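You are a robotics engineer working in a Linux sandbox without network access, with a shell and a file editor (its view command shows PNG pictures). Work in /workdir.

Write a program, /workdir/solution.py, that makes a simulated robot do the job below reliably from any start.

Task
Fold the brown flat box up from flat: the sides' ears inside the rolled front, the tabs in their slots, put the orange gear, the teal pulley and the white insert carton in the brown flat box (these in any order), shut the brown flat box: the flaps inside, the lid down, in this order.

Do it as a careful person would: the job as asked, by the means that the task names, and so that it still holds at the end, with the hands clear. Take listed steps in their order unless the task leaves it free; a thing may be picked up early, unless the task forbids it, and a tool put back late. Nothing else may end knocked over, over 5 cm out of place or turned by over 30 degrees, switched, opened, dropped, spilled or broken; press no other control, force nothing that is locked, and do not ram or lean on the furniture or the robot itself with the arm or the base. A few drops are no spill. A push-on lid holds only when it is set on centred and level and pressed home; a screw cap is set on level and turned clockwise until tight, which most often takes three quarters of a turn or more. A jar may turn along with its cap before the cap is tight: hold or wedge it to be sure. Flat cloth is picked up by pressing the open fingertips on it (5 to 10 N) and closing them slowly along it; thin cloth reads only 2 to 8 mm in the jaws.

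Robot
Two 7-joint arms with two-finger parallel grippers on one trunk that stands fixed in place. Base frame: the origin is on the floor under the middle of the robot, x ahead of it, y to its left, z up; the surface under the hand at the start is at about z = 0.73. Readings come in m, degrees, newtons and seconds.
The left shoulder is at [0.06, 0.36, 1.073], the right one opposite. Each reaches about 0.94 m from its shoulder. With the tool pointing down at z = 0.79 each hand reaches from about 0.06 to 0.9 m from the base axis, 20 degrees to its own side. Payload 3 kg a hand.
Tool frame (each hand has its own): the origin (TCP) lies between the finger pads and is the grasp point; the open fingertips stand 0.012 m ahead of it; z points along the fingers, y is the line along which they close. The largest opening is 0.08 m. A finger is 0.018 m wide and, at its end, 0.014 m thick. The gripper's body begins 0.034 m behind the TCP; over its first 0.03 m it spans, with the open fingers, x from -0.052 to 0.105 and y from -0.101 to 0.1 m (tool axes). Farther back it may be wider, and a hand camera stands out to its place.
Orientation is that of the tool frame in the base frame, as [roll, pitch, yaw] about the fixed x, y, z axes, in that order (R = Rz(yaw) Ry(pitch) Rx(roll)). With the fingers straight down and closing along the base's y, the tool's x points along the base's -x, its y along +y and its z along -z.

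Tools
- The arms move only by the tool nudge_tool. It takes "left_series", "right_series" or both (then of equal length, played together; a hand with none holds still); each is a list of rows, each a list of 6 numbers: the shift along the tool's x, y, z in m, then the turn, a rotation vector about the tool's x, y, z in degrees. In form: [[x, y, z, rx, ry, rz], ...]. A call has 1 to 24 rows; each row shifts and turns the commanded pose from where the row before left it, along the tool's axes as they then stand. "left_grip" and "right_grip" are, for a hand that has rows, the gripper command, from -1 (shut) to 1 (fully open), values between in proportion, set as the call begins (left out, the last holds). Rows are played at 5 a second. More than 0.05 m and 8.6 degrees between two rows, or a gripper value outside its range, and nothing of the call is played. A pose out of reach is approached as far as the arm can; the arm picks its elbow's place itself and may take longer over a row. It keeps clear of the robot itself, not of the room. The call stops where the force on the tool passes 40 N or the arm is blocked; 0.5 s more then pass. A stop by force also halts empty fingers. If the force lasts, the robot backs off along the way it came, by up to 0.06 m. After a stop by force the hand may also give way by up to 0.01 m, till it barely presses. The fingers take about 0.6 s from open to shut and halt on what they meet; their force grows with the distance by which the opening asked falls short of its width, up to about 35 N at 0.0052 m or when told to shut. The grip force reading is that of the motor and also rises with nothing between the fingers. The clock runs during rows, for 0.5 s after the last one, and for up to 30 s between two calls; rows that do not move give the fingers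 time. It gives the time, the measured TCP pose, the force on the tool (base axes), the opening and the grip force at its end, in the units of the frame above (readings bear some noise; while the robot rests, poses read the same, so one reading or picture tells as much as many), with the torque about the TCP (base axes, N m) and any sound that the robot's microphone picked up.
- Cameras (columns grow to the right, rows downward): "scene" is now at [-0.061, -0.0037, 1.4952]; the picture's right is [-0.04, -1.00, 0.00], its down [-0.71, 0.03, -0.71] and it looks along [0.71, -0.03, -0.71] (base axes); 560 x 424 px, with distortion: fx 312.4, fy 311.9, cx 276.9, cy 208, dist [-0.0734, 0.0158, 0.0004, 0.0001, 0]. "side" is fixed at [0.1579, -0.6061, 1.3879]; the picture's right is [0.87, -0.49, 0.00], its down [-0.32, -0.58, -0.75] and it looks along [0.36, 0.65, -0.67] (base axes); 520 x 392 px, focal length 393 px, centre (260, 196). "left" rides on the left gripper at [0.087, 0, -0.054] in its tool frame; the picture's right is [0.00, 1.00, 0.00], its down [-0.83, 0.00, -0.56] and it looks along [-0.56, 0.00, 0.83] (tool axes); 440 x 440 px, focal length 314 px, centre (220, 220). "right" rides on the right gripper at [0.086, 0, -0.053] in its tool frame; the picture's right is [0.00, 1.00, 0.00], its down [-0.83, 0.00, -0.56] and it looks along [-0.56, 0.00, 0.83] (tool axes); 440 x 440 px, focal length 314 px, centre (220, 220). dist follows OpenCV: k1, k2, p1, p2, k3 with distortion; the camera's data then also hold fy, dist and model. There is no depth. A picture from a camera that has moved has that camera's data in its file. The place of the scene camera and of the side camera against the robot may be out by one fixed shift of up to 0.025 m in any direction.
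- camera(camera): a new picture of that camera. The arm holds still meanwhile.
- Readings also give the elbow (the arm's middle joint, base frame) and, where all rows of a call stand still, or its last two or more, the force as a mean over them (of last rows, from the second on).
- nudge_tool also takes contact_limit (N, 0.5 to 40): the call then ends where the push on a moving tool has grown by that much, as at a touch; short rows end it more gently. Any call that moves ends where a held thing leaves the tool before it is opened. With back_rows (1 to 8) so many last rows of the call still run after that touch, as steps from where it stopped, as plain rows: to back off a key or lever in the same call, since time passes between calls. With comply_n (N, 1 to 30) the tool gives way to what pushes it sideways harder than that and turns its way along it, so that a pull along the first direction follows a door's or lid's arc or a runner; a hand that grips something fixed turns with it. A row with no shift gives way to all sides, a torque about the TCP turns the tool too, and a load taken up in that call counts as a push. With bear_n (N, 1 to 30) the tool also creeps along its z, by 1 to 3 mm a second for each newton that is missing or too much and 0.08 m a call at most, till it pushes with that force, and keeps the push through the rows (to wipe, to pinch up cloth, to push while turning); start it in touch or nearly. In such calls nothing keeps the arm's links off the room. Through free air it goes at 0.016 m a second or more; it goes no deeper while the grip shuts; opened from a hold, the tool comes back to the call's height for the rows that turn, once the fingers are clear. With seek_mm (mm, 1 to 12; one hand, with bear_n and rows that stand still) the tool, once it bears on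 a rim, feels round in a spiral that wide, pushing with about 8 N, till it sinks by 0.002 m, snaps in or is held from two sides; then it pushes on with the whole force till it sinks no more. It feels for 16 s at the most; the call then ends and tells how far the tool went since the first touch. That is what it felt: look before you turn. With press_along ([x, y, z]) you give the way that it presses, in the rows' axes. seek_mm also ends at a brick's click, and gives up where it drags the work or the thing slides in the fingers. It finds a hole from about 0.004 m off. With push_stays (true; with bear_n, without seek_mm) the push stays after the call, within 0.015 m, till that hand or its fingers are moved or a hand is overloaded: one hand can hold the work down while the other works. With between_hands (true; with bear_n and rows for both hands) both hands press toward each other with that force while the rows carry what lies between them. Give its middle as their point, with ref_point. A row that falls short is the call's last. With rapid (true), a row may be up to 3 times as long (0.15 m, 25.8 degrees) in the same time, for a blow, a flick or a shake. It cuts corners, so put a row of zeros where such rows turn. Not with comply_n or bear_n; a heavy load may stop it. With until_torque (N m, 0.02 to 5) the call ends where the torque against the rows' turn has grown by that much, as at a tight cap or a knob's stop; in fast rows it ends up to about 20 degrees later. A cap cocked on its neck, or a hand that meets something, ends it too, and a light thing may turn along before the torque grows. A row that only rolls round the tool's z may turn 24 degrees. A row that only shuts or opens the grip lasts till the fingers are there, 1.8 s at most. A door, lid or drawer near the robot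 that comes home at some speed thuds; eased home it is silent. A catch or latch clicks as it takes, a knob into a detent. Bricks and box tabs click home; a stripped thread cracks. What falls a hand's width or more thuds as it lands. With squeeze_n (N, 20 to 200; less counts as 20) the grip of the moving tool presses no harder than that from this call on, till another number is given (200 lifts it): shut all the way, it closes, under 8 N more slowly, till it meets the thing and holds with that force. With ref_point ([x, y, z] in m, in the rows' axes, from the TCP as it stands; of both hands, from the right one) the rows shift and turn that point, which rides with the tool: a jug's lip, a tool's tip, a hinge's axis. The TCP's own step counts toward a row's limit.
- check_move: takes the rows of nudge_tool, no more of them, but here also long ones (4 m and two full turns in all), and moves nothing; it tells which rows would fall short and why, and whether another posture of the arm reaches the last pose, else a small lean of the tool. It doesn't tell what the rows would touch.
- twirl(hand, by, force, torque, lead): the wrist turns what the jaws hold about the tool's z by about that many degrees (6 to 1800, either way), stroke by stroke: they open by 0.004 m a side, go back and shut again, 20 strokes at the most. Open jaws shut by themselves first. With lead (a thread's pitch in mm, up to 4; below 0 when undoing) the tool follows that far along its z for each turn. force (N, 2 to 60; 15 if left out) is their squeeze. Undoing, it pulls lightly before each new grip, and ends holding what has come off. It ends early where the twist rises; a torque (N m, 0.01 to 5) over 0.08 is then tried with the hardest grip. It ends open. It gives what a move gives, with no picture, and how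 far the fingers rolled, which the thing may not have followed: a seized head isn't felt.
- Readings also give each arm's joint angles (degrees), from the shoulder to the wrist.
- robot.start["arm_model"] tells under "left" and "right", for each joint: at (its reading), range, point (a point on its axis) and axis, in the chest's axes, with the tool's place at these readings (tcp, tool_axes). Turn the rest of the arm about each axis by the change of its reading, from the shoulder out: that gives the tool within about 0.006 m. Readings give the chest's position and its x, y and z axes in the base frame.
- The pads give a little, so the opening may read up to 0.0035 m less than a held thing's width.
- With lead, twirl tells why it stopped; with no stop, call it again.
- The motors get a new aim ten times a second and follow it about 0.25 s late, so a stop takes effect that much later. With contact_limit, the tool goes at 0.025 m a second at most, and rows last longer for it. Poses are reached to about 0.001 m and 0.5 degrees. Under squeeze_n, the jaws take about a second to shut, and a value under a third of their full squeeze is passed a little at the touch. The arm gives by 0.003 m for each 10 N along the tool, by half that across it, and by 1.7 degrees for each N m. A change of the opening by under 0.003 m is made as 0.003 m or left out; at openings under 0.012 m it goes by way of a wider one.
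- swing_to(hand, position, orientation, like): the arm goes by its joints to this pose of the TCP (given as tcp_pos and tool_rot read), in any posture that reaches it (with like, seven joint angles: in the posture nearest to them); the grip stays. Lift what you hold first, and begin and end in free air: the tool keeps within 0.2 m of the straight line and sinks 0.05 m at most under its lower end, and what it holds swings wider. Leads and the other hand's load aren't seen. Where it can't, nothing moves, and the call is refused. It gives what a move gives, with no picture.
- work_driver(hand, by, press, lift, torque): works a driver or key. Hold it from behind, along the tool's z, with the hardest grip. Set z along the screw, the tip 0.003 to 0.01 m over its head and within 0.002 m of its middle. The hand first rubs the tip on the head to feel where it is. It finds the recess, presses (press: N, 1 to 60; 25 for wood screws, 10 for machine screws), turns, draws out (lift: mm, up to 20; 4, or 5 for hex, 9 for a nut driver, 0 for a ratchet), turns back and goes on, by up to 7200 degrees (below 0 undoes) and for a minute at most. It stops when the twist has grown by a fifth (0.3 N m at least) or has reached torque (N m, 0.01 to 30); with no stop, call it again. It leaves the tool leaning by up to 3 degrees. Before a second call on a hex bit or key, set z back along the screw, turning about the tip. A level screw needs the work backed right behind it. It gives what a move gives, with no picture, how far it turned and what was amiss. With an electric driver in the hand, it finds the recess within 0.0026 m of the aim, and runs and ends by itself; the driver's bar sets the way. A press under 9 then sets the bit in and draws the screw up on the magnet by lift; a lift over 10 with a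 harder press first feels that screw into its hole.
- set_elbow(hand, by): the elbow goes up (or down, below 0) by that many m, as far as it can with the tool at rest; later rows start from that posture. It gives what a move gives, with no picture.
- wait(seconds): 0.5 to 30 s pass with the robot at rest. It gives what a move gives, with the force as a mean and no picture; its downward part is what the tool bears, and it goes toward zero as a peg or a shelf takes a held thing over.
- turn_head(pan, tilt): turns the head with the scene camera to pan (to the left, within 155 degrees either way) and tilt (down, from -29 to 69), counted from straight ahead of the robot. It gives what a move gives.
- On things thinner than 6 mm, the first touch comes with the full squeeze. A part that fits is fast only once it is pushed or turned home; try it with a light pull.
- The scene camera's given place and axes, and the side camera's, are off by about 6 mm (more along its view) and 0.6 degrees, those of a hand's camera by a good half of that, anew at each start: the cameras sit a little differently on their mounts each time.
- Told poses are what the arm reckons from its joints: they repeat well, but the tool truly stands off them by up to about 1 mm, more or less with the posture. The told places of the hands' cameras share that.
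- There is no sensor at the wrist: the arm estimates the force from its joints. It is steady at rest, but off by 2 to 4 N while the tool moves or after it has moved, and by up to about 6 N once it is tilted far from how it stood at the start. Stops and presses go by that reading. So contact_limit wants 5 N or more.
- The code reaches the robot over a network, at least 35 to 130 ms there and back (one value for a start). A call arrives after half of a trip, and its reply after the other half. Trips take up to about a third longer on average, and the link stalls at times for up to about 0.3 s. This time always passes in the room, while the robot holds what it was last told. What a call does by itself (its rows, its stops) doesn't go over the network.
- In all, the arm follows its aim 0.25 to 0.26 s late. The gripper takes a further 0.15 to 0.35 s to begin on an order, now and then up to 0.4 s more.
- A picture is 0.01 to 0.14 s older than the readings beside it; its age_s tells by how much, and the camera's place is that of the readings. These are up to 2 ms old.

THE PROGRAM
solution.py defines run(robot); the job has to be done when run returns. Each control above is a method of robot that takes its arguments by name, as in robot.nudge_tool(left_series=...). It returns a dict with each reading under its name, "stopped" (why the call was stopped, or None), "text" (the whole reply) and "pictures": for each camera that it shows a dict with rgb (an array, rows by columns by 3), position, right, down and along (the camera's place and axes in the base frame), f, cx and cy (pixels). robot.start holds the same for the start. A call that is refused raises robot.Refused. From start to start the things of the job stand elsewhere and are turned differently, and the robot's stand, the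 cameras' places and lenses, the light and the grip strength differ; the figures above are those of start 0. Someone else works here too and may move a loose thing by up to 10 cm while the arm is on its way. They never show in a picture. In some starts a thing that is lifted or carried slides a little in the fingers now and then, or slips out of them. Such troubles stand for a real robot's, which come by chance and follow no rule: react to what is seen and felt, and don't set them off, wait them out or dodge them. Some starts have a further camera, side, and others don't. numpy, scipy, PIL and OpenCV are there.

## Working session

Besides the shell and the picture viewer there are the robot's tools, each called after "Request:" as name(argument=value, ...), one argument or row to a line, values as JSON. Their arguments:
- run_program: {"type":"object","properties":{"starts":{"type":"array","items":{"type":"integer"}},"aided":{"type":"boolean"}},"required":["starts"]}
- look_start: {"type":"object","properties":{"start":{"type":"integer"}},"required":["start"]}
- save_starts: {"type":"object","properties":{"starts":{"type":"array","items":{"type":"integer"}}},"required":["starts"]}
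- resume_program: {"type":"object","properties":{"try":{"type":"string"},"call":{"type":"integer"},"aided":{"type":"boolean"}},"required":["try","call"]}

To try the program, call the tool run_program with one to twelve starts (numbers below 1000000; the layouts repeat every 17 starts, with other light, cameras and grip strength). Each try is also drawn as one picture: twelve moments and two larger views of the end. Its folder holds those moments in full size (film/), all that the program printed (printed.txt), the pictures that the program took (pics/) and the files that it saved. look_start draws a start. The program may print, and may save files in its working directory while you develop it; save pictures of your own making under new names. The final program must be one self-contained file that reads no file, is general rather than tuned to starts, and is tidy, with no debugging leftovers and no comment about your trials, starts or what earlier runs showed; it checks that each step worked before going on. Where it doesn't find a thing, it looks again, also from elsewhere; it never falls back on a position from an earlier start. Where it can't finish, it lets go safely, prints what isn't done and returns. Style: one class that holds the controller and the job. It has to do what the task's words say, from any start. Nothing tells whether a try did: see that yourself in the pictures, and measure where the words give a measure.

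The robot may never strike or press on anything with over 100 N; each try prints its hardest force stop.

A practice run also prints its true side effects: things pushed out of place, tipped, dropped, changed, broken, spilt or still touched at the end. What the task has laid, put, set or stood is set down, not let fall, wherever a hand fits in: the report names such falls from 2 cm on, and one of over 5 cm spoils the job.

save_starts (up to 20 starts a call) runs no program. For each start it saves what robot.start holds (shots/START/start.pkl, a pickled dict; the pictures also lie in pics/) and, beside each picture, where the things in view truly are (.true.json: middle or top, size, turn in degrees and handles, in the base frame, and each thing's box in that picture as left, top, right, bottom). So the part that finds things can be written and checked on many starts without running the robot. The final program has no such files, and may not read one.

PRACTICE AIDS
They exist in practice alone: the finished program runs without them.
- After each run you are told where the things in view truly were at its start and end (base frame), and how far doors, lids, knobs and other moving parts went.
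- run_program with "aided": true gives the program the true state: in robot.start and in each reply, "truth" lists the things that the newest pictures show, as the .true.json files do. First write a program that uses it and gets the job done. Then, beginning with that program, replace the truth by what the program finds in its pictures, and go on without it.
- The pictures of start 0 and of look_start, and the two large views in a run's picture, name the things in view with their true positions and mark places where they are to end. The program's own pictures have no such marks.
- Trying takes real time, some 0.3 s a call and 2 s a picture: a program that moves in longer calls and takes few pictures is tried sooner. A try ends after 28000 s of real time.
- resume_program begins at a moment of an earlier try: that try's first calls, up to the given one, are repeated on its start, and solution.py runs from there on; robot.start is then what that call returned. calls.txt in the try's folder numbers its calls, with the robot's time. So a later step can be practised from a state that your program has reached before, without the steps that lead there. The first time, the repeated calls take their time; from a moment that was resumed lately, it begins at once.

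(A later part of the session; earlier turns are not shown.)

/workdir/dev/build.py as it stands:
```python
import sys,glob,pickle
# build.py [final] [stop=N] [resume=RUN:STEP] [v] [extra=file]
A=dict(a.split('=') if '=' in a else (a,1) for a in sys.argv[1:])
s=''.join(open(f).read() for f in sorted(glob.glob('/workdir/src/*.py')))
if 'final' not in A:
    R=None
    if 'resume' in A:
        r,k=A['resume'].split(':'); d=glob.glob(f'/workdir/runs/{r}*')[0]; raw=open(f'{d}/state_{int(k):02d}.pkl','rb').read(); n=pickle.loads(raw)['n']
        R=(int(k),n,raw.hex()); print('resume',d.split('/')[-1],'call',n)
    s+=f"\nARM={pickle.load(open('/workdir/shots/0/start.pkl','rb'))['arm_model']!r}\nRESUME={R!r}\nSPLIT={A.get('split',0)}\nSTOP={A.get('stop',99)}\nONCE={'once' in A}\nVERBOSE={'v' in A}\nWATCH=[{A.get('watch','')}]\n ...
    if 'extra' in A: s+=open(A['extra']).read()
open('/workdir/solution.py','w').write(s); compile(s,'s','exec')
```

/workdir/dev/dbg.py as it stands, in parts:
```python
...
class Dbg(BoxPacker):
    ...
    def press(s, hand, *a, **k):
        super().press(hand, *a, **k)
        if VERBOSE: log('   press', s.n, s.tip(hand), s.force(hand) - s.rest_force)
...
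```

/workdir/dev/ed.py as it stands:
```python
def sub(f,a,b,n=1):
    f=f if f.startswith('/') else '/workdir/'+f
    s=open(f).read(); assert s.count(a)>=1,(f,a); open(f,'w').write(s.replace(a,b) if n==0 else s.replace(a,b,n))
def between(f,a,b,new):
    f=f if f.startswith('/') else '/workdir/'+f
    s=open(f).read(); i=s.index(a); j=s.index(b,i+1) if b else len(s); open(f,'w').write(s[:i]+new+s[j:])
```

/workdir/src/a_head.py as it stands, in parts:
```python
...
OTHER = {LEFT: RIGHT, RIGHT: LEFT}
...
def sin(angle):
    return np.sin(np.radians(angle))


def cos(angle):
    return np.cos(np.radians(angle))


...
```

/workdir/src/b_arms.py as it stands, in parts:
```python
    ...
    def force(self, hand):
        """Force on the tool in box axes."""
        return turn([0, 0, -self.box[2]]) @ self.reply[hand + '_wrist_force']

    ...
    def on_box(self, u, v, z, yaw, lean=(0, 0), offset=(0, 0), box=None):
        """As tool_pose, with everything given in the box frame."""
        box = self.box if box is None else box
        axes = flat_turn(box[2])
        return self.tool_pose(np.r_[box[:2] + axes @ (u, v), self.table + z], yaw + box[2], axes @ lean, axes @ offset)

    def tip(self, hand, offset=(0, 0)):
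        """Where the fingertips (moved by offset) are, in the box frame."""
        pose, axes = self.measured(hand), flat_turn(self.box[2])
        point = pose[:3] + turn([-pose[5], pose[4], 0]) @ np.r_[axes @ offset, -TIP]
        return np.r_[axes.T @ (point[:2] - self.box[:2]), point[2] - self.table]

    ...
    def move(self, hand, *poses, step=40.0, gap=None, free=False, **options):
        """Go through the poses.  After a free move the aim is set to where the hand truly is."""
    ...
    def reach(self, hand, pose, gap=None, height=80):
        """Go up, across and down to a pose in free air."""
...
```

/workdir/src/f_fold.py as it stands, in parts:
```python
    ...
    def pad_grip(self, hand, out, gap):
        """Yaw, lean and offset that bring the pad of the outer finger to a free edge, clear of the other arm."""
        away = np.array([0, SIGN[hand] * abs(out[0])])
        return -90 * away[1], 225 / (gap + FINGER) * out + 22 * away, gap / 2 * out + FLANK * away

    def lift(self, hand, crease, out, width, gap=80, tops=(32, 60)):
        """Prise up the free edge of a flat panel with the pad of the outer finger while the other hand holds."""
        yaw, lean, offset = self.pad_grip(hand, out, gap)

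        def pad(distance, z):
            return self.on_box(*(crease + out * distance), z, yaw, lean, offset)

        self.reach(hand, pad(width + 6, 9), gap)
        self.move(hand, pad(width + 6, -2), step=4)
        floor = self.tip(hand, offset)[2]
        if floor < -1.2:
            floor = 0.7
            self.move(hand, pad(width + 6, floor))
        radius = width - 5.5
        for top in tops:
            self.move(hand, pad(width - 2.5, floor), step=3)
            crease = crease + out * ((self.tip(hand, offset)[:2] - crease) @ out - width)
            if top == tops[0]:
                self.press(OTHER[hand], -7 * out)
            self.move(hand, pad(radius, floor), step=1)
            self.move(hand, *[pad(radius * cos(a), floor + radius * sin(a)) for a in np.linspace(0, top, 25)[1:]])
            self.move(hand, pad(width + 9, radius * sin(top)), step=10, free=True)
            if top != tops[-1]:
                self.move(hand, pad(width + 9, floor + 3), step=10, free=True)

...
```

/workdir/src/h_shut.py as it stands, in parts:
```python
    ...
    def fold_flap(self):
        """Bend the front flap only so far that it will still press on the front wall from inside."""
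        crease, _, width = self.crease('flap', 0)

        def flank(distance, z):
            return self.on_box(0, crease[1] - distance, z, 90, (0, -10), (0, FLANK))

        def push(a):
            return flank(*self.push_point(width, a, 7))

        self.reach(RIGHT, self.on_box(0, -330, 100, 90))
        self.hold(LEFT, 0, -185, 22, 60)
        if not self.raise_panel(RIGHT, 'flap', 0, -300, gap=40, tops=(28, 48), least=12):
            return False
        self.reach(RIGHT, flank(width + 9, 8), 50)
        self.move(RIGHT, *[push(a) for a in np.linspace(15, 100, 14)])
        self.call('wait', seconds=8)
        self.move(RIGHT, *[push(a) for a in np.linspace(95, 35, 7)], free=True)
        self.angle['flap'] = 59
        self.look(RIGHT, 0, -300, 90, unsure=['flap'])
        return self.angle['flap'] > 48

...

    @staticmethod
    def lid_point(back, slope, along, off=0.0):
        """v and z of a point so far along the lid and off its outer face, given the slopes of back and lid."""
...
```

Request:
resume_program(
  try="070_start104",
  call=471,
  aided=true,
)

```text
start 104: the program ran to its end; ended at 834 s after 3 calls; force stops 2, the hardest at 45 N; side effects: none; picture: runs/071_start104/film.png
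truly, at the start (base frame, m): brown flat box middle [0.66, -0.072, 0.731], turned -168.0 degrees; orange gear middle [0.536, 0.185, 0.741], turned 68.0 degrees; brown flat box inside top [0.661, -0.074, 0.733], turned -168.0 degrees; teal pulley middle [0.641, 0.248, 0.74], turned 120.0 degrees; white insert carton middle [0.786, 0.248, 0.74], turned -97.0 degrees; brown flat box right side middle [0.551, -0.095, 0.731], turned to 0.0 degrees (shut 90.0, open 0.0); brown flat box right back ear middle [0.574, -0.204, 0.731], turned to 0.0 degrees (shut 90.0, open 0.0); brown flat box right front ear middle [0.528, 0.015, 0.731], turned to -0.0 degrees (shut 90.0, open 0.0); brown flat box inner wall middle [0.626, 0.094, 0.731], turned to -0.0 degrees (shut 90.0, open 0.0); brown flat box back wall middle [0.683, -0.182, 0.731], turned to -0.0 degrees (shut 90.0, open 0.0); brown flat box wall top middle [0.631, 0.066, 0.731], turned to -0.0 degrees (shut 90.0, open 0.0); brown flat box front wall middle [0.637, 0.038, 0.731], turned to -0.0 degrees (shut 90.0, open 0.0); brown flat box right lid wing middle [0.606, -0.311, 0.731], turned to 0.0 degrees (shut 90.0, open 0.0); brown flat box lid middle [0.705, -0.286, 0.731], turned to 0.0 degrees (shut 90.0, open 0.0); brown flat box left side middle [0.77, -0.049, 0.731], turned to 0.0 degrees (shut 90.0, open 0.0); brown flat box left back ear middle [0.793, -0.158, 0.731], turned to 0.0 degrees (shut 90.0, open 0.0)
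truly, at the end (base frame, m): brown flat box middle [0.665, -0.061, 0.732], turned -165.0 degrees; orange gear middle [0.544, 0.168, 0.741], turned 70.0 degrees; brown flat box inside top [0.665, -0.063, 0.733], turned -165.0 degrees; teal pulley middle [0.641, 0.248, 0.74], turned 120.0 degrees; white insert carton middle [0.786, 0.248, 0.74], turned -97.0 degrees; brown flat box lid middle [0.723, -0.273, 0.731], turned to 0.0 degrees (shut 90.0, open 0.0); brown flat box lid flap middle [0.75, -0.371, 0.732], turned to 0.0 degrees (shut 90.0, open 0.0); brown flat box left lid wing middle [0.822, -0.249, 0.732], turned to 0.0 degrees (shut 90.0, open 0.0); brown flat box inner wall middle [0.62, 0.102, 0.732], turned to 0.2 degrees (shut 90.0, open 0.0); brown flat box right lid wing middle [0.625, -0.303, 0.732], turned to 0.0 degrees (shut 90.0, open 0.0); brown flat box wall top middle [0.627, 0.075, 0.732], turned to -0.2 degrees (shut 90.0, open 0.0); brown flat box back wall middle [0.694, -0.169, 0.732], turned to -0.0 degrees (shut 90.0, open 0.0); brown flat box front wall middle [0.635, 0.047, 0.732], turned to 0.0 degrees (shut 90.0, open 0.0); brown flat box left back ear middle [0.802, -0.139, 0.732], turned to 0.0 degrees (shut 90.0, open 0.0); brown flat box left front ear middle [0.743, 0.077, 0.732], turned to 0.0 degrees (shut 90.0, open 0.0); brown flat box right back ear middle [0.586, -0.199, 0.732], turned to 0.0 degrees (shut 90.0, open 0.0)
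truly, parts that move: brown flat box right side turns from 90 (shut) to 0 (open) degrees: 0 at the start, 0 to 1.3 on the way, -0 at the end; brown flat box right back ear turns from 90 (shut) to 0 (open) degrees: 0 at the start, 0 to 0 on the way, 0 at the end; brown flat box right front ear turns from 90 (shut) to 0 (open) degrees: -0 at the start, -0 to -0 on the way, 0 at the end; brown flat box inner wall turns from 90 (shut) to 0 (open) degrees: -0 at the start, -0 to 0.3 on the way, 0.2 at the end; brown flat box back wall turns from 90 (shut) to 0 (open) degrees: -0 at the start, -0 to -0 on the way, -0 at the end; brown flat box wall top turns from 90 (shut) to 0 (open) degrees: -0 at the start, -0.2 to -0 on the way, -0.2 at the end; brown flat box front wall turns from 90 (shut) to 0 (open) degrees: -0 at the start, -0 to -0 on the way, 0 at the end; brown flat box right lid wing turns from 90 (shut) to 0 (open) degrees: 0 at the start, 0 to 0 on the way, 0 at the end
```

```bash
cd /workdir; python3 dev/build.py resume=070_start105:21 watch=21,23 split=6
```

```text
resume 070_start105 call 378
```

Request:
resume_program(
  try="070_start105",
  call=378,
  aided=true,
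)

```text
start 105: the program ran to its end; ended at 891 s after 243 calls; force stops 0; side effects: parts box lid is still touched; picture: runs/072_start105/film.png
truly, at the start (base frame, m): brown flat box middle [0.608, -0.079, 0.731], turned 143.0 degrees; orange gear middle [0.515, 0.188, 0.741], turned -88.0 degrees; brown flat box inside top [0.607, -0.08, 0.733], turned 143.0 degrees; teal pulley middle [0.63, 0.188, 0.74], turned 60.0 degrees; white insert carton middle [0.724, 0.17, 0.74], turned -111.0 degrees; brown flat box left back ear middle [0.63, -0.236, 0.731], turned to 0.0 degrees (shut 90.0, open 0.0); brown flat box left lid wing middle [0.556, -0.318, 0.731], turned to 0.0 degrees (shut 90.0, open 0.0); brown flat box back wall middle [0.541, -0.169, 0.731], turned to -0.0 degrees (shut 90.0, open 0.0); brown flat box left side middle [0.698, -0.146, 0.731], turned to -0.0 degrees (shut 90.0, open 0.0); brown flat box lid middle [0.476, -0.254, 0.731], turned to -0.0 degrees (shut 90.0, open 0.0); brown flat box lid flap middle [0.415, -0.336, 0.731], turned to 0.0 degrees (shut 90.0, open 0.0); brown flat box right back ear middle [0.452, -0.101, 0.731], turned to 0.0 degrees (shut 90.0, open 0.0); brown flat box left front ear middle [0.765, -0.057, 0.731], turned to -0.0 degrees (shut 90.0, open 0.0); brown flat box right lid wing middle [0.393, -0.196, 0.731], turned to 0.0 degrees (shut 90.0, open 0.0); brown flat box right side middle [0.519, -0.012, 0.731], turned to 0.0 degrees (shut 90.0, open 0.0); brown flat box front wall middle [0.676, 0.011, 0.731], turned to -0.0 degrees (shut 90.0, open 0.0)
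truly, at the end (base frame, m): brown flat box middle [0.616, -0.046, 0.732], turned 180.0 degrees; orange gear middle [0.583, -0.073, 0.744], turned -59.0 degrees; brown flat box inside top [0.616, -0.047, 0.733], turned 180.0 degrees; teal pulley middle [0.648, -0.074, 0.743], turned 89.0 degrees; white insert carton middle [0.615, -0.018, 0.743], turned -179.0 degrees; brown flat box lid middle [0.615, -0.265, 0.731], turned to 0.0 degrees (shut 90.0, open 0.0); brown flat box back wall middle [0.615, -0.158, 0.731], turned to -0.0 degrees (shut 90.0, open 0.0); brown flat box left lid wing middle [0.696, -0.269, 0.751], turned to 92.9 degrees (shut 90.0, open 0.0); brown flat box right lid wing middle [0.533, -0.268, 0.751], turned to 92.3 degrees (shut 90.0, open 0.0); brown flat box left back ear middle [0.674, -0.131, 0.758], turned to 85.8 degrees (shut 90.0, open 0.0); brown flat box right back ear middle [0.557, -0.131, 0.757], turned to 85.8 degrees (shut 90.0, open 0.0); brown flat box lid flap middle [0.614, -0.367, 0.732], turned to 0.8 degrees (shut 90.0, open 0.0); brown flat box left side middle [0.703, -0.046, 0.757], turned to 88.7 degrees (shut 90.0, open 0.0); brown flat box right side middle [0.529, -0.045, 0.757], turned to 89.5 degrees (shut 90.0, open 0.0); brown flat box inner wall middle [0.616, 0.034, 0.758], turned to 98.3 degrees (shut 90.0, open 0.0); brown flat box wall top middle [0.616, 0.038, 0.783], turned to 80.8 degrees (shut 90.0, open 0.0)
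truly, parts that move: brown flat box left back ear turns from 90 (shut) to 0 (open) degrees: 0 at the start, -8.6 to 146.3 on the way, 85.8 at the end; brown flat box left lid wing turns from 90 (shut) to 0 (open) degrees: 0 at the start, 0 to 156.4 on the way, 92.9 at the end; brown flat box back wall turns from 90 (shut) to 0 (open) degrees: -0 at the start, -0.3 to 0.2 on the way, -0 at the end; brown flat box left side turns from 90 (shut) to 0 (open) degrees: -0 at the start, -0 to 140.2 on the way, 88.7 at the end; brown flat box lid turns from 90 (shut) to 0 (open) degrees: -0 at the start, -0 to 0.6 on the way, 0 at the end; brown flat box lid flap turns from 90 (shut) to 0 (open) degrees: 0 at the start, 0 to 16.6 on the way, 0.8 at the end; brown flat box right back ear turns from 90 (shut) to 0 (open) degrees: 0 at the start, -8.3 to 146.2 on the way, 85.8 at the end; brown flat box left front ear turns from 90 (shut) to 0 (open) degrees: -0 at the start, -8.3 to 143.7 on the way, 89.6 at the end
```

```bash
cd /workdir; cut -c1-150 runs/072*/log.txt | head -150
```

```text
21 the front flap bent call 378 t 689
    . 379 r [   0 -330  100] [0 0 2] g80.0/0 [0 1 1] t0 nbe=86 fbe=86 nw=92 fw=93 ns=90 fs=89 iw=98 RI=81 H [-7 -1 26] [  -0.7 -154.8    5.8]
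    . 381 l [  -1 -123   79] [ 0  0 -2] g61.1/0 r [   0 -330   99] [-2  0  1] g80.0/0 [0 2 1] t0 
    . 383 l [   0 -185   81] [1 0 0] g61.1/0 r [   0 -331   99] [-1  0  1] g80.0/0 [0 2 1] t0 
    . 385 l [   0 -186   11] [ 1 -1  0] g61.1/0 r [   0 -330   99] [-1  0  1] g80.0/0 [0 2 1] t0 
    . 387 l [   0 -186    7] [-1  0  6] g61.4/0 r [   0 -330   99] [-1  0  1] g80.0/0 [0 2 1] t0 
    . 389 l [   0 -186    7] [-3  0 16] g61.4/0 r [   0 -330   99] [-1  0  1] g80.0/0 [0 2 1] t0 
    . 391 l [   0 -186    6] [-3  1 22] g61.4/1 r [   0 -330   99] [-1  0  1] g80.0/0 [0 2 1] t0 
    . 393 l [   0 -186    6] [ 2 -2 22] g61.4/1 r [   0 -330   99] [-1  0  1] g80.0/0 [0 2 1] t0 
    . 395 l [   0 -186    6] [ 1 -2 24] g61.4/1 r [   0 -330   99] [-1  0  1] g80.0/0 [0 2 1] t0 
   look 398 r 1.0 [616.5 -45.9  -0.5] err [ 0.5 -0.9 -0.5] 
    . 399 r [   1 -329   80] [-1 -2  1] g40.0/0 [0 1 1] t0  H [ 1 -1 24] [   0.1 -187.4    6.4]
    . 401 r [  -1 -331   11] [-3  1  0] g40.0/0 [0 1 1] t0  H [ 1 -1 24] [   0.1 -187.4    6.4]
    . 403 r [  -1 -331    3] [-4 -1 11] g40.0/0 [0 1 1] t0  H [ 2 -3 23] [   0.1 -187.4    6.4]
    . 405 r [  -1 -323    3] [ 0 -3  1] g40.3/2 [0 1 1] t0  H [ 1 -1 24] [   0.1 -187.4    6.4]
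    . 407 r [  -1 -322    3] [ 0 -4  1] g40.6/2 [0 1 1] t0  H [-5  9 28] [   0.2 -187.4    6.3]
    . 409 r [  -1 -323    3] [ 0 -4  1] g40.6/2 [0 1 1] t0  H [ 2  3 24] [   0.1 -187.3    6.4]
    . 411 r [  -1 -323    3] [ 0 -3  1] g40.6/2 [0 1 1] t0  H [ 1  6 26] [   0.1 -187.4    6.4]
    . 413 r [   0 -322    3] [ 0 -9  1] g41.6/5 [0 1 1] t0  H [ 0  6 26] [   0.1 -187.4    6.4]
    . 415 r [   0 -322    6] [ -1 -11   0] g41.6/4 [0 1 1] t0 FL=5 H [ 0  6 26] [   0.1 -187.4    6.4]
    . 417 r [   0 -321   11] [ -1 -12   0] g41.9/5 [0 1 1] t0 FL=11 H [ 0  6 26] [   0.1 -187.4    6.4]
    . 419 r [   0 -314   16] [ 0 -1  0] g40.0/0 [0 1 1] t0 FL=0 H [ 0  7 26] [   0.1 -187.4    6.4]
    . 421 r [   0 -313   20] [ 0 -2  1] g40.0/0 [0 1 1] t0  H [ 1  5 25] [   0.1 -187.4    6.4]
    . 423 r [   0 -332   19] [-1  0  3] g40.0/0 [0 1 1] t0  H [ 1  6 26] [   0.1 -187.4    6.4]
    . 425 r [   0 -331    5] [-1 -1  1] g40.0/0 [0 1 1] t0  H [ 1  6 26] [   0.1 -187.4    6.4]
    . 427 r [   0 -323    3] [-1 -6  2] g40.6/2 [0 1 1] t0  H [ 0  7 26] [   0.1 -187.4    6.4]
    . 429 r [   0 -322    4] [ -1 -11   1] g41.6/5 [0 1 1] t0  H [ 0  6 26] [   0.1 -187.4    6.4]
    . 431 r [   0 -321   10] [ -2 -11   1] g41.6/6 [0 1 1] t0 FL=10 H [ 0  6 26] [   0.1 -187.4    6.4]
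    . 433 r [   0 -314   19] [-1 -1  2] g40.0/0 [0 1 1] t0 FL=0 H [ 0  5 26] [   0.1 -187.4    6.4]
    . 435 r [   0 -310   26] [-2 -1  0] g40.0/0 [0 1 1] t0  H [ 0  6 26] [   0.1 -187.4    6.4]
    . 437 r [   0 -305   31] [-1 -2  1] g40.0/0 [0 1 1] t0  H [ 0  5 26] [   0.1 -187.4    6.4]
    . 439 r [  -1 -332   31] [ 0 -2  1] g40.0/0 [0 1 1] t0  H [ 0  6 26] [   0.1 -187.4    6.4]
    . 441 r [   0 -335   79] [0 0 1] g40.0/0 [0 1 1] t0  H [ 1  6 26] [   0.1 -187.5    6.4]
   look 444 r 1.0 [616.3 -46.   -0.5] err [ 0.3 -1.  -0.5] FL 0/0
   FAILED 444
    . 445 r [  -1 -330   99] [ 0 -2  1] g40.0/0 [0 1 1] t0  H [ 0  6 26] [   0.4 -187.4    6.4]
   look 448 r 1.0 [616.3 -46.   -0.5] err [ 0.3 -1.  -0.5] FL 1/0
    . 449 r [   0 -329   80] [0 0 0] g40.0/0 [0 1 1] t0  H [ 1  6 26] [   0.3 -187.4    6.4]
    . 451 r [   0 -330    9] [-1  0  1] g40.0/0 [0 1 1] t0  H [ 0  5 26] [   0.3 -187.4    6.4]
    . 453 r [   0 -330    3] [-4 -1  8] g39.7/0 [0 1 1] t0  H [ 2  5 24] [   0.3 -187.3    6.4]
    . 455 r [   0 -323    3] [-1 -3  1] g40.6/1 [0 1 1] t0  H [ 0  6 26] [   0.3 -187.3    6.4]
    . 457 r [   0 -322    3] [ -1 -10   1] g41.6/5 [0 1 1] t0  H [ 0  6 26] [   0.3 -187.3    6.4]
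    . 459 r [   0 -321    8] [ -1 -11   0] g41.6/5 [0 1 1] t0 FL=6 H [ 0  6 26] [   0.3 -187.3    6.4]
    . 461 r [   0 -321   12] [ -1 -11   0] g41.9/5 [0 1 1] t0 FL=12 H [ 0  6 26] [   0.3 -187.3    6.4]
    . 463 r [  -1 -315   17] [-1  0  2] g40.0/0 [0 1 1] t0 FL=0 H [ 0  5 26] [   0.3 -187.3    6.4]
    . 465 r [   0 -313   21] [0 0 0] g40.0/0 [0 1 1] t0  H [ 1  5 26] [   0.3 -187.5    6.4]
    . 467 r [  -1 -332   20] [-1 -2  1] g40.0/0 [0 1 1] t0  H [ 0  7 26] [   0.3 -187.5    6.4]
    . 469 r [   1 -332    6] [ 0 -1  2] g40.0/0 [0 1 1] t0  H [ 0  6 26] [   0.3 -187.5    6.4]
    . 471 r [   0 -322    3] [-2 -6  3] g40.6/2 [0 1 1] t0  H [ 0  6 26] [   0.3 -187.4    6.4]
    . 473 r [   0 -322    3] [  0 -12   3] g41.6/6 [0 1 1] t0  H [ 0  6 26] [   0.3 -187.4    6.4]
    . 475 r [   0 -321   10] [  0 -10  -1] g41.6/5 [0 1 1] t0 FL=9 H [ 0  6 26] [   0.3 -187.4    6.4]
    . 477 r [   0 -314   18] [-1 -2  2] g40.0/0 [0 1 1] t0 FL=0 H [ 0  6 26] [   0.3 -187.4    6.4]
    . 479 r [  -1 -310   25] [-1 -1  2] g40.0/0 [0 1 1] t0  H [ 0  6 26] [   0.3 -187.5    6.4]
    . 481 r [   0 -305   30] [ 1 -1  2] g40.0/0 [0 1 1] t0  H [ 0  5 26] [   0.3 -187.5    6.4]
    . 483 r [   0 -332   29] [0 0 0] g40.0/0 [0 1 1] t0  H [ 0  6 26] [   0.3 -187.5    6.4]
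    . 485 r [   0 -335   80] [-1 -1  1] g40.0/0 [0 1 1] t0  H [ 1  5 26] [   0.3 -187.4    6.4]
   look 488 r 1.0 [616.5 -46.3  -0.6] err [ 0.5 -1.3 -0.6] FL 0/0
   FAILED 488
    . 489 r [   0 -330  100] [0 0 1] g40.0/0 [-1  1  1] t0  H [ 1  5 26] [   0.2 -187.2    6.4]
   look 492 r 1.0 [616.1 -46.2  -0.5] err [ 0.1 -1.2 -0.5] FL 1/0
    . 493 r [   1 -330   81] [0 0 1] g40.0/0 [0 1 0] t0  H [ 1  5 26] [   0.3 -187.4    6.4]
    . 495 r [  -1 -329   10] [ 0 -1  1] g40.0/0 [0 1 0] t0  H [ 1  5 26] [   0.3 -187.4    6.4]
    . 497 r [   0 -330    3] [-6  0  8] g40.0/0 [0 1 0] t0  H [ 1  5 26] [   0.3 -187.4    6.4]
    . 499 r [   0 -323    3] [-1 -4  1] g40.3/2 [0 1 0] t0  H [ 0  6 26] [   0.3 -187.3    6.4]
    . 501 r [   0 -322    3] [ -1 -10   1] g41.3/4 [0 1 0] t0  H [ 0  5 26] [   0.3 -187.3    6.4]
    . 503 r [   0 -322    7] [ -1 -10   0] g41.3/4 [0 1 0] t0 FL=5 H [ 0  6 26] [   0.3 -187.3    6.4]
    . 505 r [   0 -321   12] [ -1 -12  -1] g41.6/5 [0 1 0] t0 FL=12 H [ 0  6 26] [   0.3 -187.3    6.4]
    . 507 r [   0 -314   16] [-2 -1  0] g40.0/0 [0 1 0] t0 FL=0 H [ 0  5 26] [   0.3 -187.4    6.4]
    . 509 r [   0 -313   21] [-2 -2 -1] g40.0/0 [0 1 0] t0  H [ 0  5 26] [   0.3 -187.4    6.4]
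    . 511 r [   0 -332   19] [-1 -2  2] g40.0/0 [0 1 0] t0  H [ 1  5 26] [   0.3 -187.4    6.4]
    . 513 r [   0 -332    6] [-1 -1  0] g40.0/0 [0 1 0] t0  H [ 0  5 26] [   0.3 -187.4    6.4]
    . 515 r [   0 -322    3] [-1 -8  2] g41.0/3 [0 1 0] t0  H [ 0  5 26] [   0.3 -187.4    6.4]
    . 517 r [   0 -322    3] [ -2 -12   3] g41.6/5 [0 1 0] t0  H [ 0  5 26] [   0.3 -187.3    6.4]
    . 519 r [   0 -321    9] [ -3 -10  -1] g41.6/5 [0 1 0] t0 FL=9 H [ 0  5 26] [   0.3 -187.3    6.4]
    . 521 r [  -1 -313   17] [-1 -1  0] g40.0/0 [0 1 0] t0 FL=0 H [ 1  4 25] [   0.3 -187.4    6.4]
    . 523 r [   0 -309   24] [-1 -1  2] g40.0/0 [0 1 0] t0  H [ 0  5 26] [   0.3 -187.4    6.4]
    . 525 r [  -1 -304   30] [ 0 -3  0] g40.0/0 [0 1 0] t0  H [ 0  5 26] [   0.3 -187.4    6.4]
    . 527 r [   0 -331   28] [-1 -1  0] g40.0/0 [0 1 0] t0  H [ 1  5 26] [   0.5 -187.4    6.7]
    . 529 r [   0 -335   80] [ 0 -1  0] g40.0/0 [0 1 0] t0  H [ 1  5 26] [   0.4 -187.4    6.7]
   look 532 r 1.0 [615.9 -46.3  -0.4] err [-0.1 -1.3 -0.4] FL 0/0
   FAILED 532
    . 533 r [   0 -330  101] [ 0 -1  0] g40.0/0 [0 1 0] t0  H [ 0  6 27] [   0.5 -187.2    6.7]
   look 536 r 1.0 [615.6 -46.4  -0.4] err [-0.4 -1.4 -0.4] FL 1/0
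    . 537 r [   0 -330   80] [-1 -1  0] g40.0/0 [0 1 0] t0  H [ 1  5 26] [   0.7 -187.2    6.7]
    . 539 r [   0 -329   10] [-2  0  1] g40.0/0 [0 1 0] t0  H [ 1  4 25] [   0.7 -187.2    6.7]
    . 541 r [   0 -330    3] [-4 -3  8] g40.0/0 [0 1 0] t0  H [ 1  4 26] [   0.7 -187.2    6.7]
    . 543 r [   0 -323    3] [-1 -5  1] g40.6/1 [0 1 0] t0  H [ 1  5 26] [   0.7 -187.2    6.7]
    . 545 r [   0 -322    3] [ -1 -10   1] g41.6/4 [0 1 0] t0  H [ 0  5 26] [   0.7 -187.2    6.7]
    . 547 r [   0 -322    7] [ -1 -11   0] g41.3/4 [0 1 0] t0 FL=6 H [ 0  5 26] [   0.7 -187.2    6.7]
    . 549 r [   0 -321   11] [ -2 -10  -1] g41.6/5 [0 1 0] t0 FL=11 H [ 0  5 26] [   0.7 -187.2    6.7]
    . 551 r [   0 -314   17] [-1 -1  0] g40.0/0 [0 1 0] t0 FL=0 H [ 0  5 26] [   0.7 -187.2    6.7]
    . 553 r [   0 -313   20] [-1 -2  0] g40.0/0 [0 1 0] t0  H [ 0  5 26] [   0.7 -187.3    6.7]
    . 555 r [   0 -332   19] [-1  0  0] g40.0/0 [0 1 0] t0  H [ 1  5 26] [   0.7 -187.3    6.7]
    . 557 r [   0 -332    6] [-1 -1  2] g40.0/0 [0 0 0] t0  H [ 1  4 26] [   0.7 -187.3    6.7]
    . 559 r [   0 -322    3] [ 0 -8  3] g41.0/3 [0 0 0] t0  H [ 1  5 26] [   0.7 -187.3    6.7]
    . 561 r [   0 -322    3] [ -2 -13   4] g41.6/4 [0 0 0] t0  H [ 1  5 26] [   0.7 -187.3    6.7]
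    . 563 r [   0 -321   10] [ -2 -11   0] g41.6/5 [0 0 0] t0 FL=9 H [ 0  5 26] [   0.7 -187.3    6.7]
    . 565 r [   0 -313   18] [ 0 -1  1] g40.0/0 [0 0 0] t0 FL=0 H [ 1  5 26] [   0.7 -187.3    6.7]
    . 567 r [   1 -309   25] [-2 -1  0] g40.0/0 [0 0 0] t0  H [ 1  4 25] [   0.7 -187.3    6.7]
    . 569 r [   0 -304   30] [0 1 2] g40.0/0 [0 0 0] t0  H [ 1  5 26] [   0.7 -187.3    6.7]
    . 571 r [   0 -331   29] [0 0 1] g40.0/0 [0 0 0] t0  H [ 1  6 26] [   0.7 -187.3    6.7]
    . 573 r [   0 -335   79] [-1 -1  1] g40.0/0 [0 0 0] t0  H [ 2  4 25] [   0.7 -187.3    6.7]
   look 576 r 1.0 [615.9 -46.4  -0.5] err [-0.1 -0.4 -0.5] FL 1/0
   FAILED 576
    . 577 r [   0 -329  100] [-1 -1  1] g40.0/0 [0 0 0] t0  H [ 1  5 26] [   0.5 -187.3    6.7]
   look 580 r 1.0 [616.1 -46.3  -0.4] err [ 0.1 -0.3 -0.4] FL 1/0
    . 581 r [   1 -330   79] [-2 -1  1] g40.0/0 [0 0 0] t0  H [ 1  4 25] [   0.3 -187.5    6.7]
    . 583 r [   0 -330   11] [-1  0  1] g40.0/0 [0 0 0] t0  H [ 0  6 27] [   0.3 -187.5    6.7]
    . 585 r [   0 -330    3] [-6 -1 10] g40.0/0 [0 0 0] t0  H [ 1  5 26] [   0.3 -187.5    6.7]
    . 587 r [   0 -323    3] [-2 -3  1] g40.3/1 [0 0 0] t0  H [ 1  5 26] [   0.3 -187.5    6.7]
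    . 589 r [   0 -322    3] [ -3 -11   3] g41.6/4 [0 0 0] t0  H [ 1  5 26] [   0.3 -187.5    6.7]
    . 591 r [   0 -321    7] [  0 -11   0] g41.6/5 [0 0 0] t0 FL=5 H [ 0  5 26] [   0.3 -187.5    6.7]
    . 593 r [   0 -321   11] [  0 -11  -1] g41.9/5 [0 0 0] t0 FL=11 H [ 0  5 26] [   0.3 -187.5    6.7]
    . 595 r [   0 -320   15] [ -1 -11   0] g41.9/6 [0 0 0] t0 FL=0 H [ 1  4 25] [   0.3 -187.5    6.7]
    . 597 r [   0 -313   20] [ 1 -1  1] g40.0/0 [0 0 0] t0  H [ 1  5 26] [   0.3 -187.5    6.7]
    . 599 r [   0 -332   19] [ 0 -3  0] g40.0/0 [0 0 0] t0  H [ 1  5 26] [   0.3 -187.5    6.7]
    . 601 r [   1 -332    6] [-1 -2  1] g40.0/0 [0 0 0] t0  H [ 0  5 26] [   0.3 -187.5    6.7]
    . 603 r [   0 -322    3] [-1 -6  2] g40.6/2 [0 0 0] t0  H [ 1  4 26] [   0.3 -187.5    6.7]
    . 605 r [   0 -322    3] [  0 -10   3] g41.6/5 [0 0 0] t0  H [ 0  5 26] [   0.3 -187.5    6.7]
    . 607 r [   0 -321   10] [ 0 -8  0] g41.6/5 [0 0 0] t0 FL=9 H [ 0  5 26] [   0.3 -187.5    6.7]
    . 609 r [   0 -313   17] [-1 -1  0] g40.0/0 [0 0 0] t0 FL=1 H [ 1  5 26] [   0.3 -187.5    6.7]
    . 611 r [   0 -309   24] [ 0  0 -1] g40.0/0 [0 0 0] t0  H [ 0  5 26] [   0.3 -187.5    6.7]
    . 613 r [  -1 -305   30] [-1 -4  0] g40.0/0 [0 0 0] t0  H [ 0  5 26] [   0.3 -187.5    6.7]
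    . 615 r [   0 -331   29] [ 1 -1 -1] g40.0/0 [0 0 0] t0  H [ 0  5 26] [   0.3 -187.5    6.7]
    . 617 r [  -1 -335   80] [-2 -2  0] g40.0/0 [0 0 0] t0  H [ 0  5 26] [   0.3 -187.5    6.7]
   look 620 r 1.0 [616.  -46.4  -0.4] err [ 0.  -0.4 -0.4] FL 2/1
   FAILED 620
GIVE UP
END 621 t 891 err [ 0.  -0.4 -0.4] LI 0/0 BA 0/-0 fw 94/93 nw 92/92 fbe 86/86 nbe 86/86 FL 2/1 fs 90/89 ns 90/90 iw 96/98 RI 84/81
```

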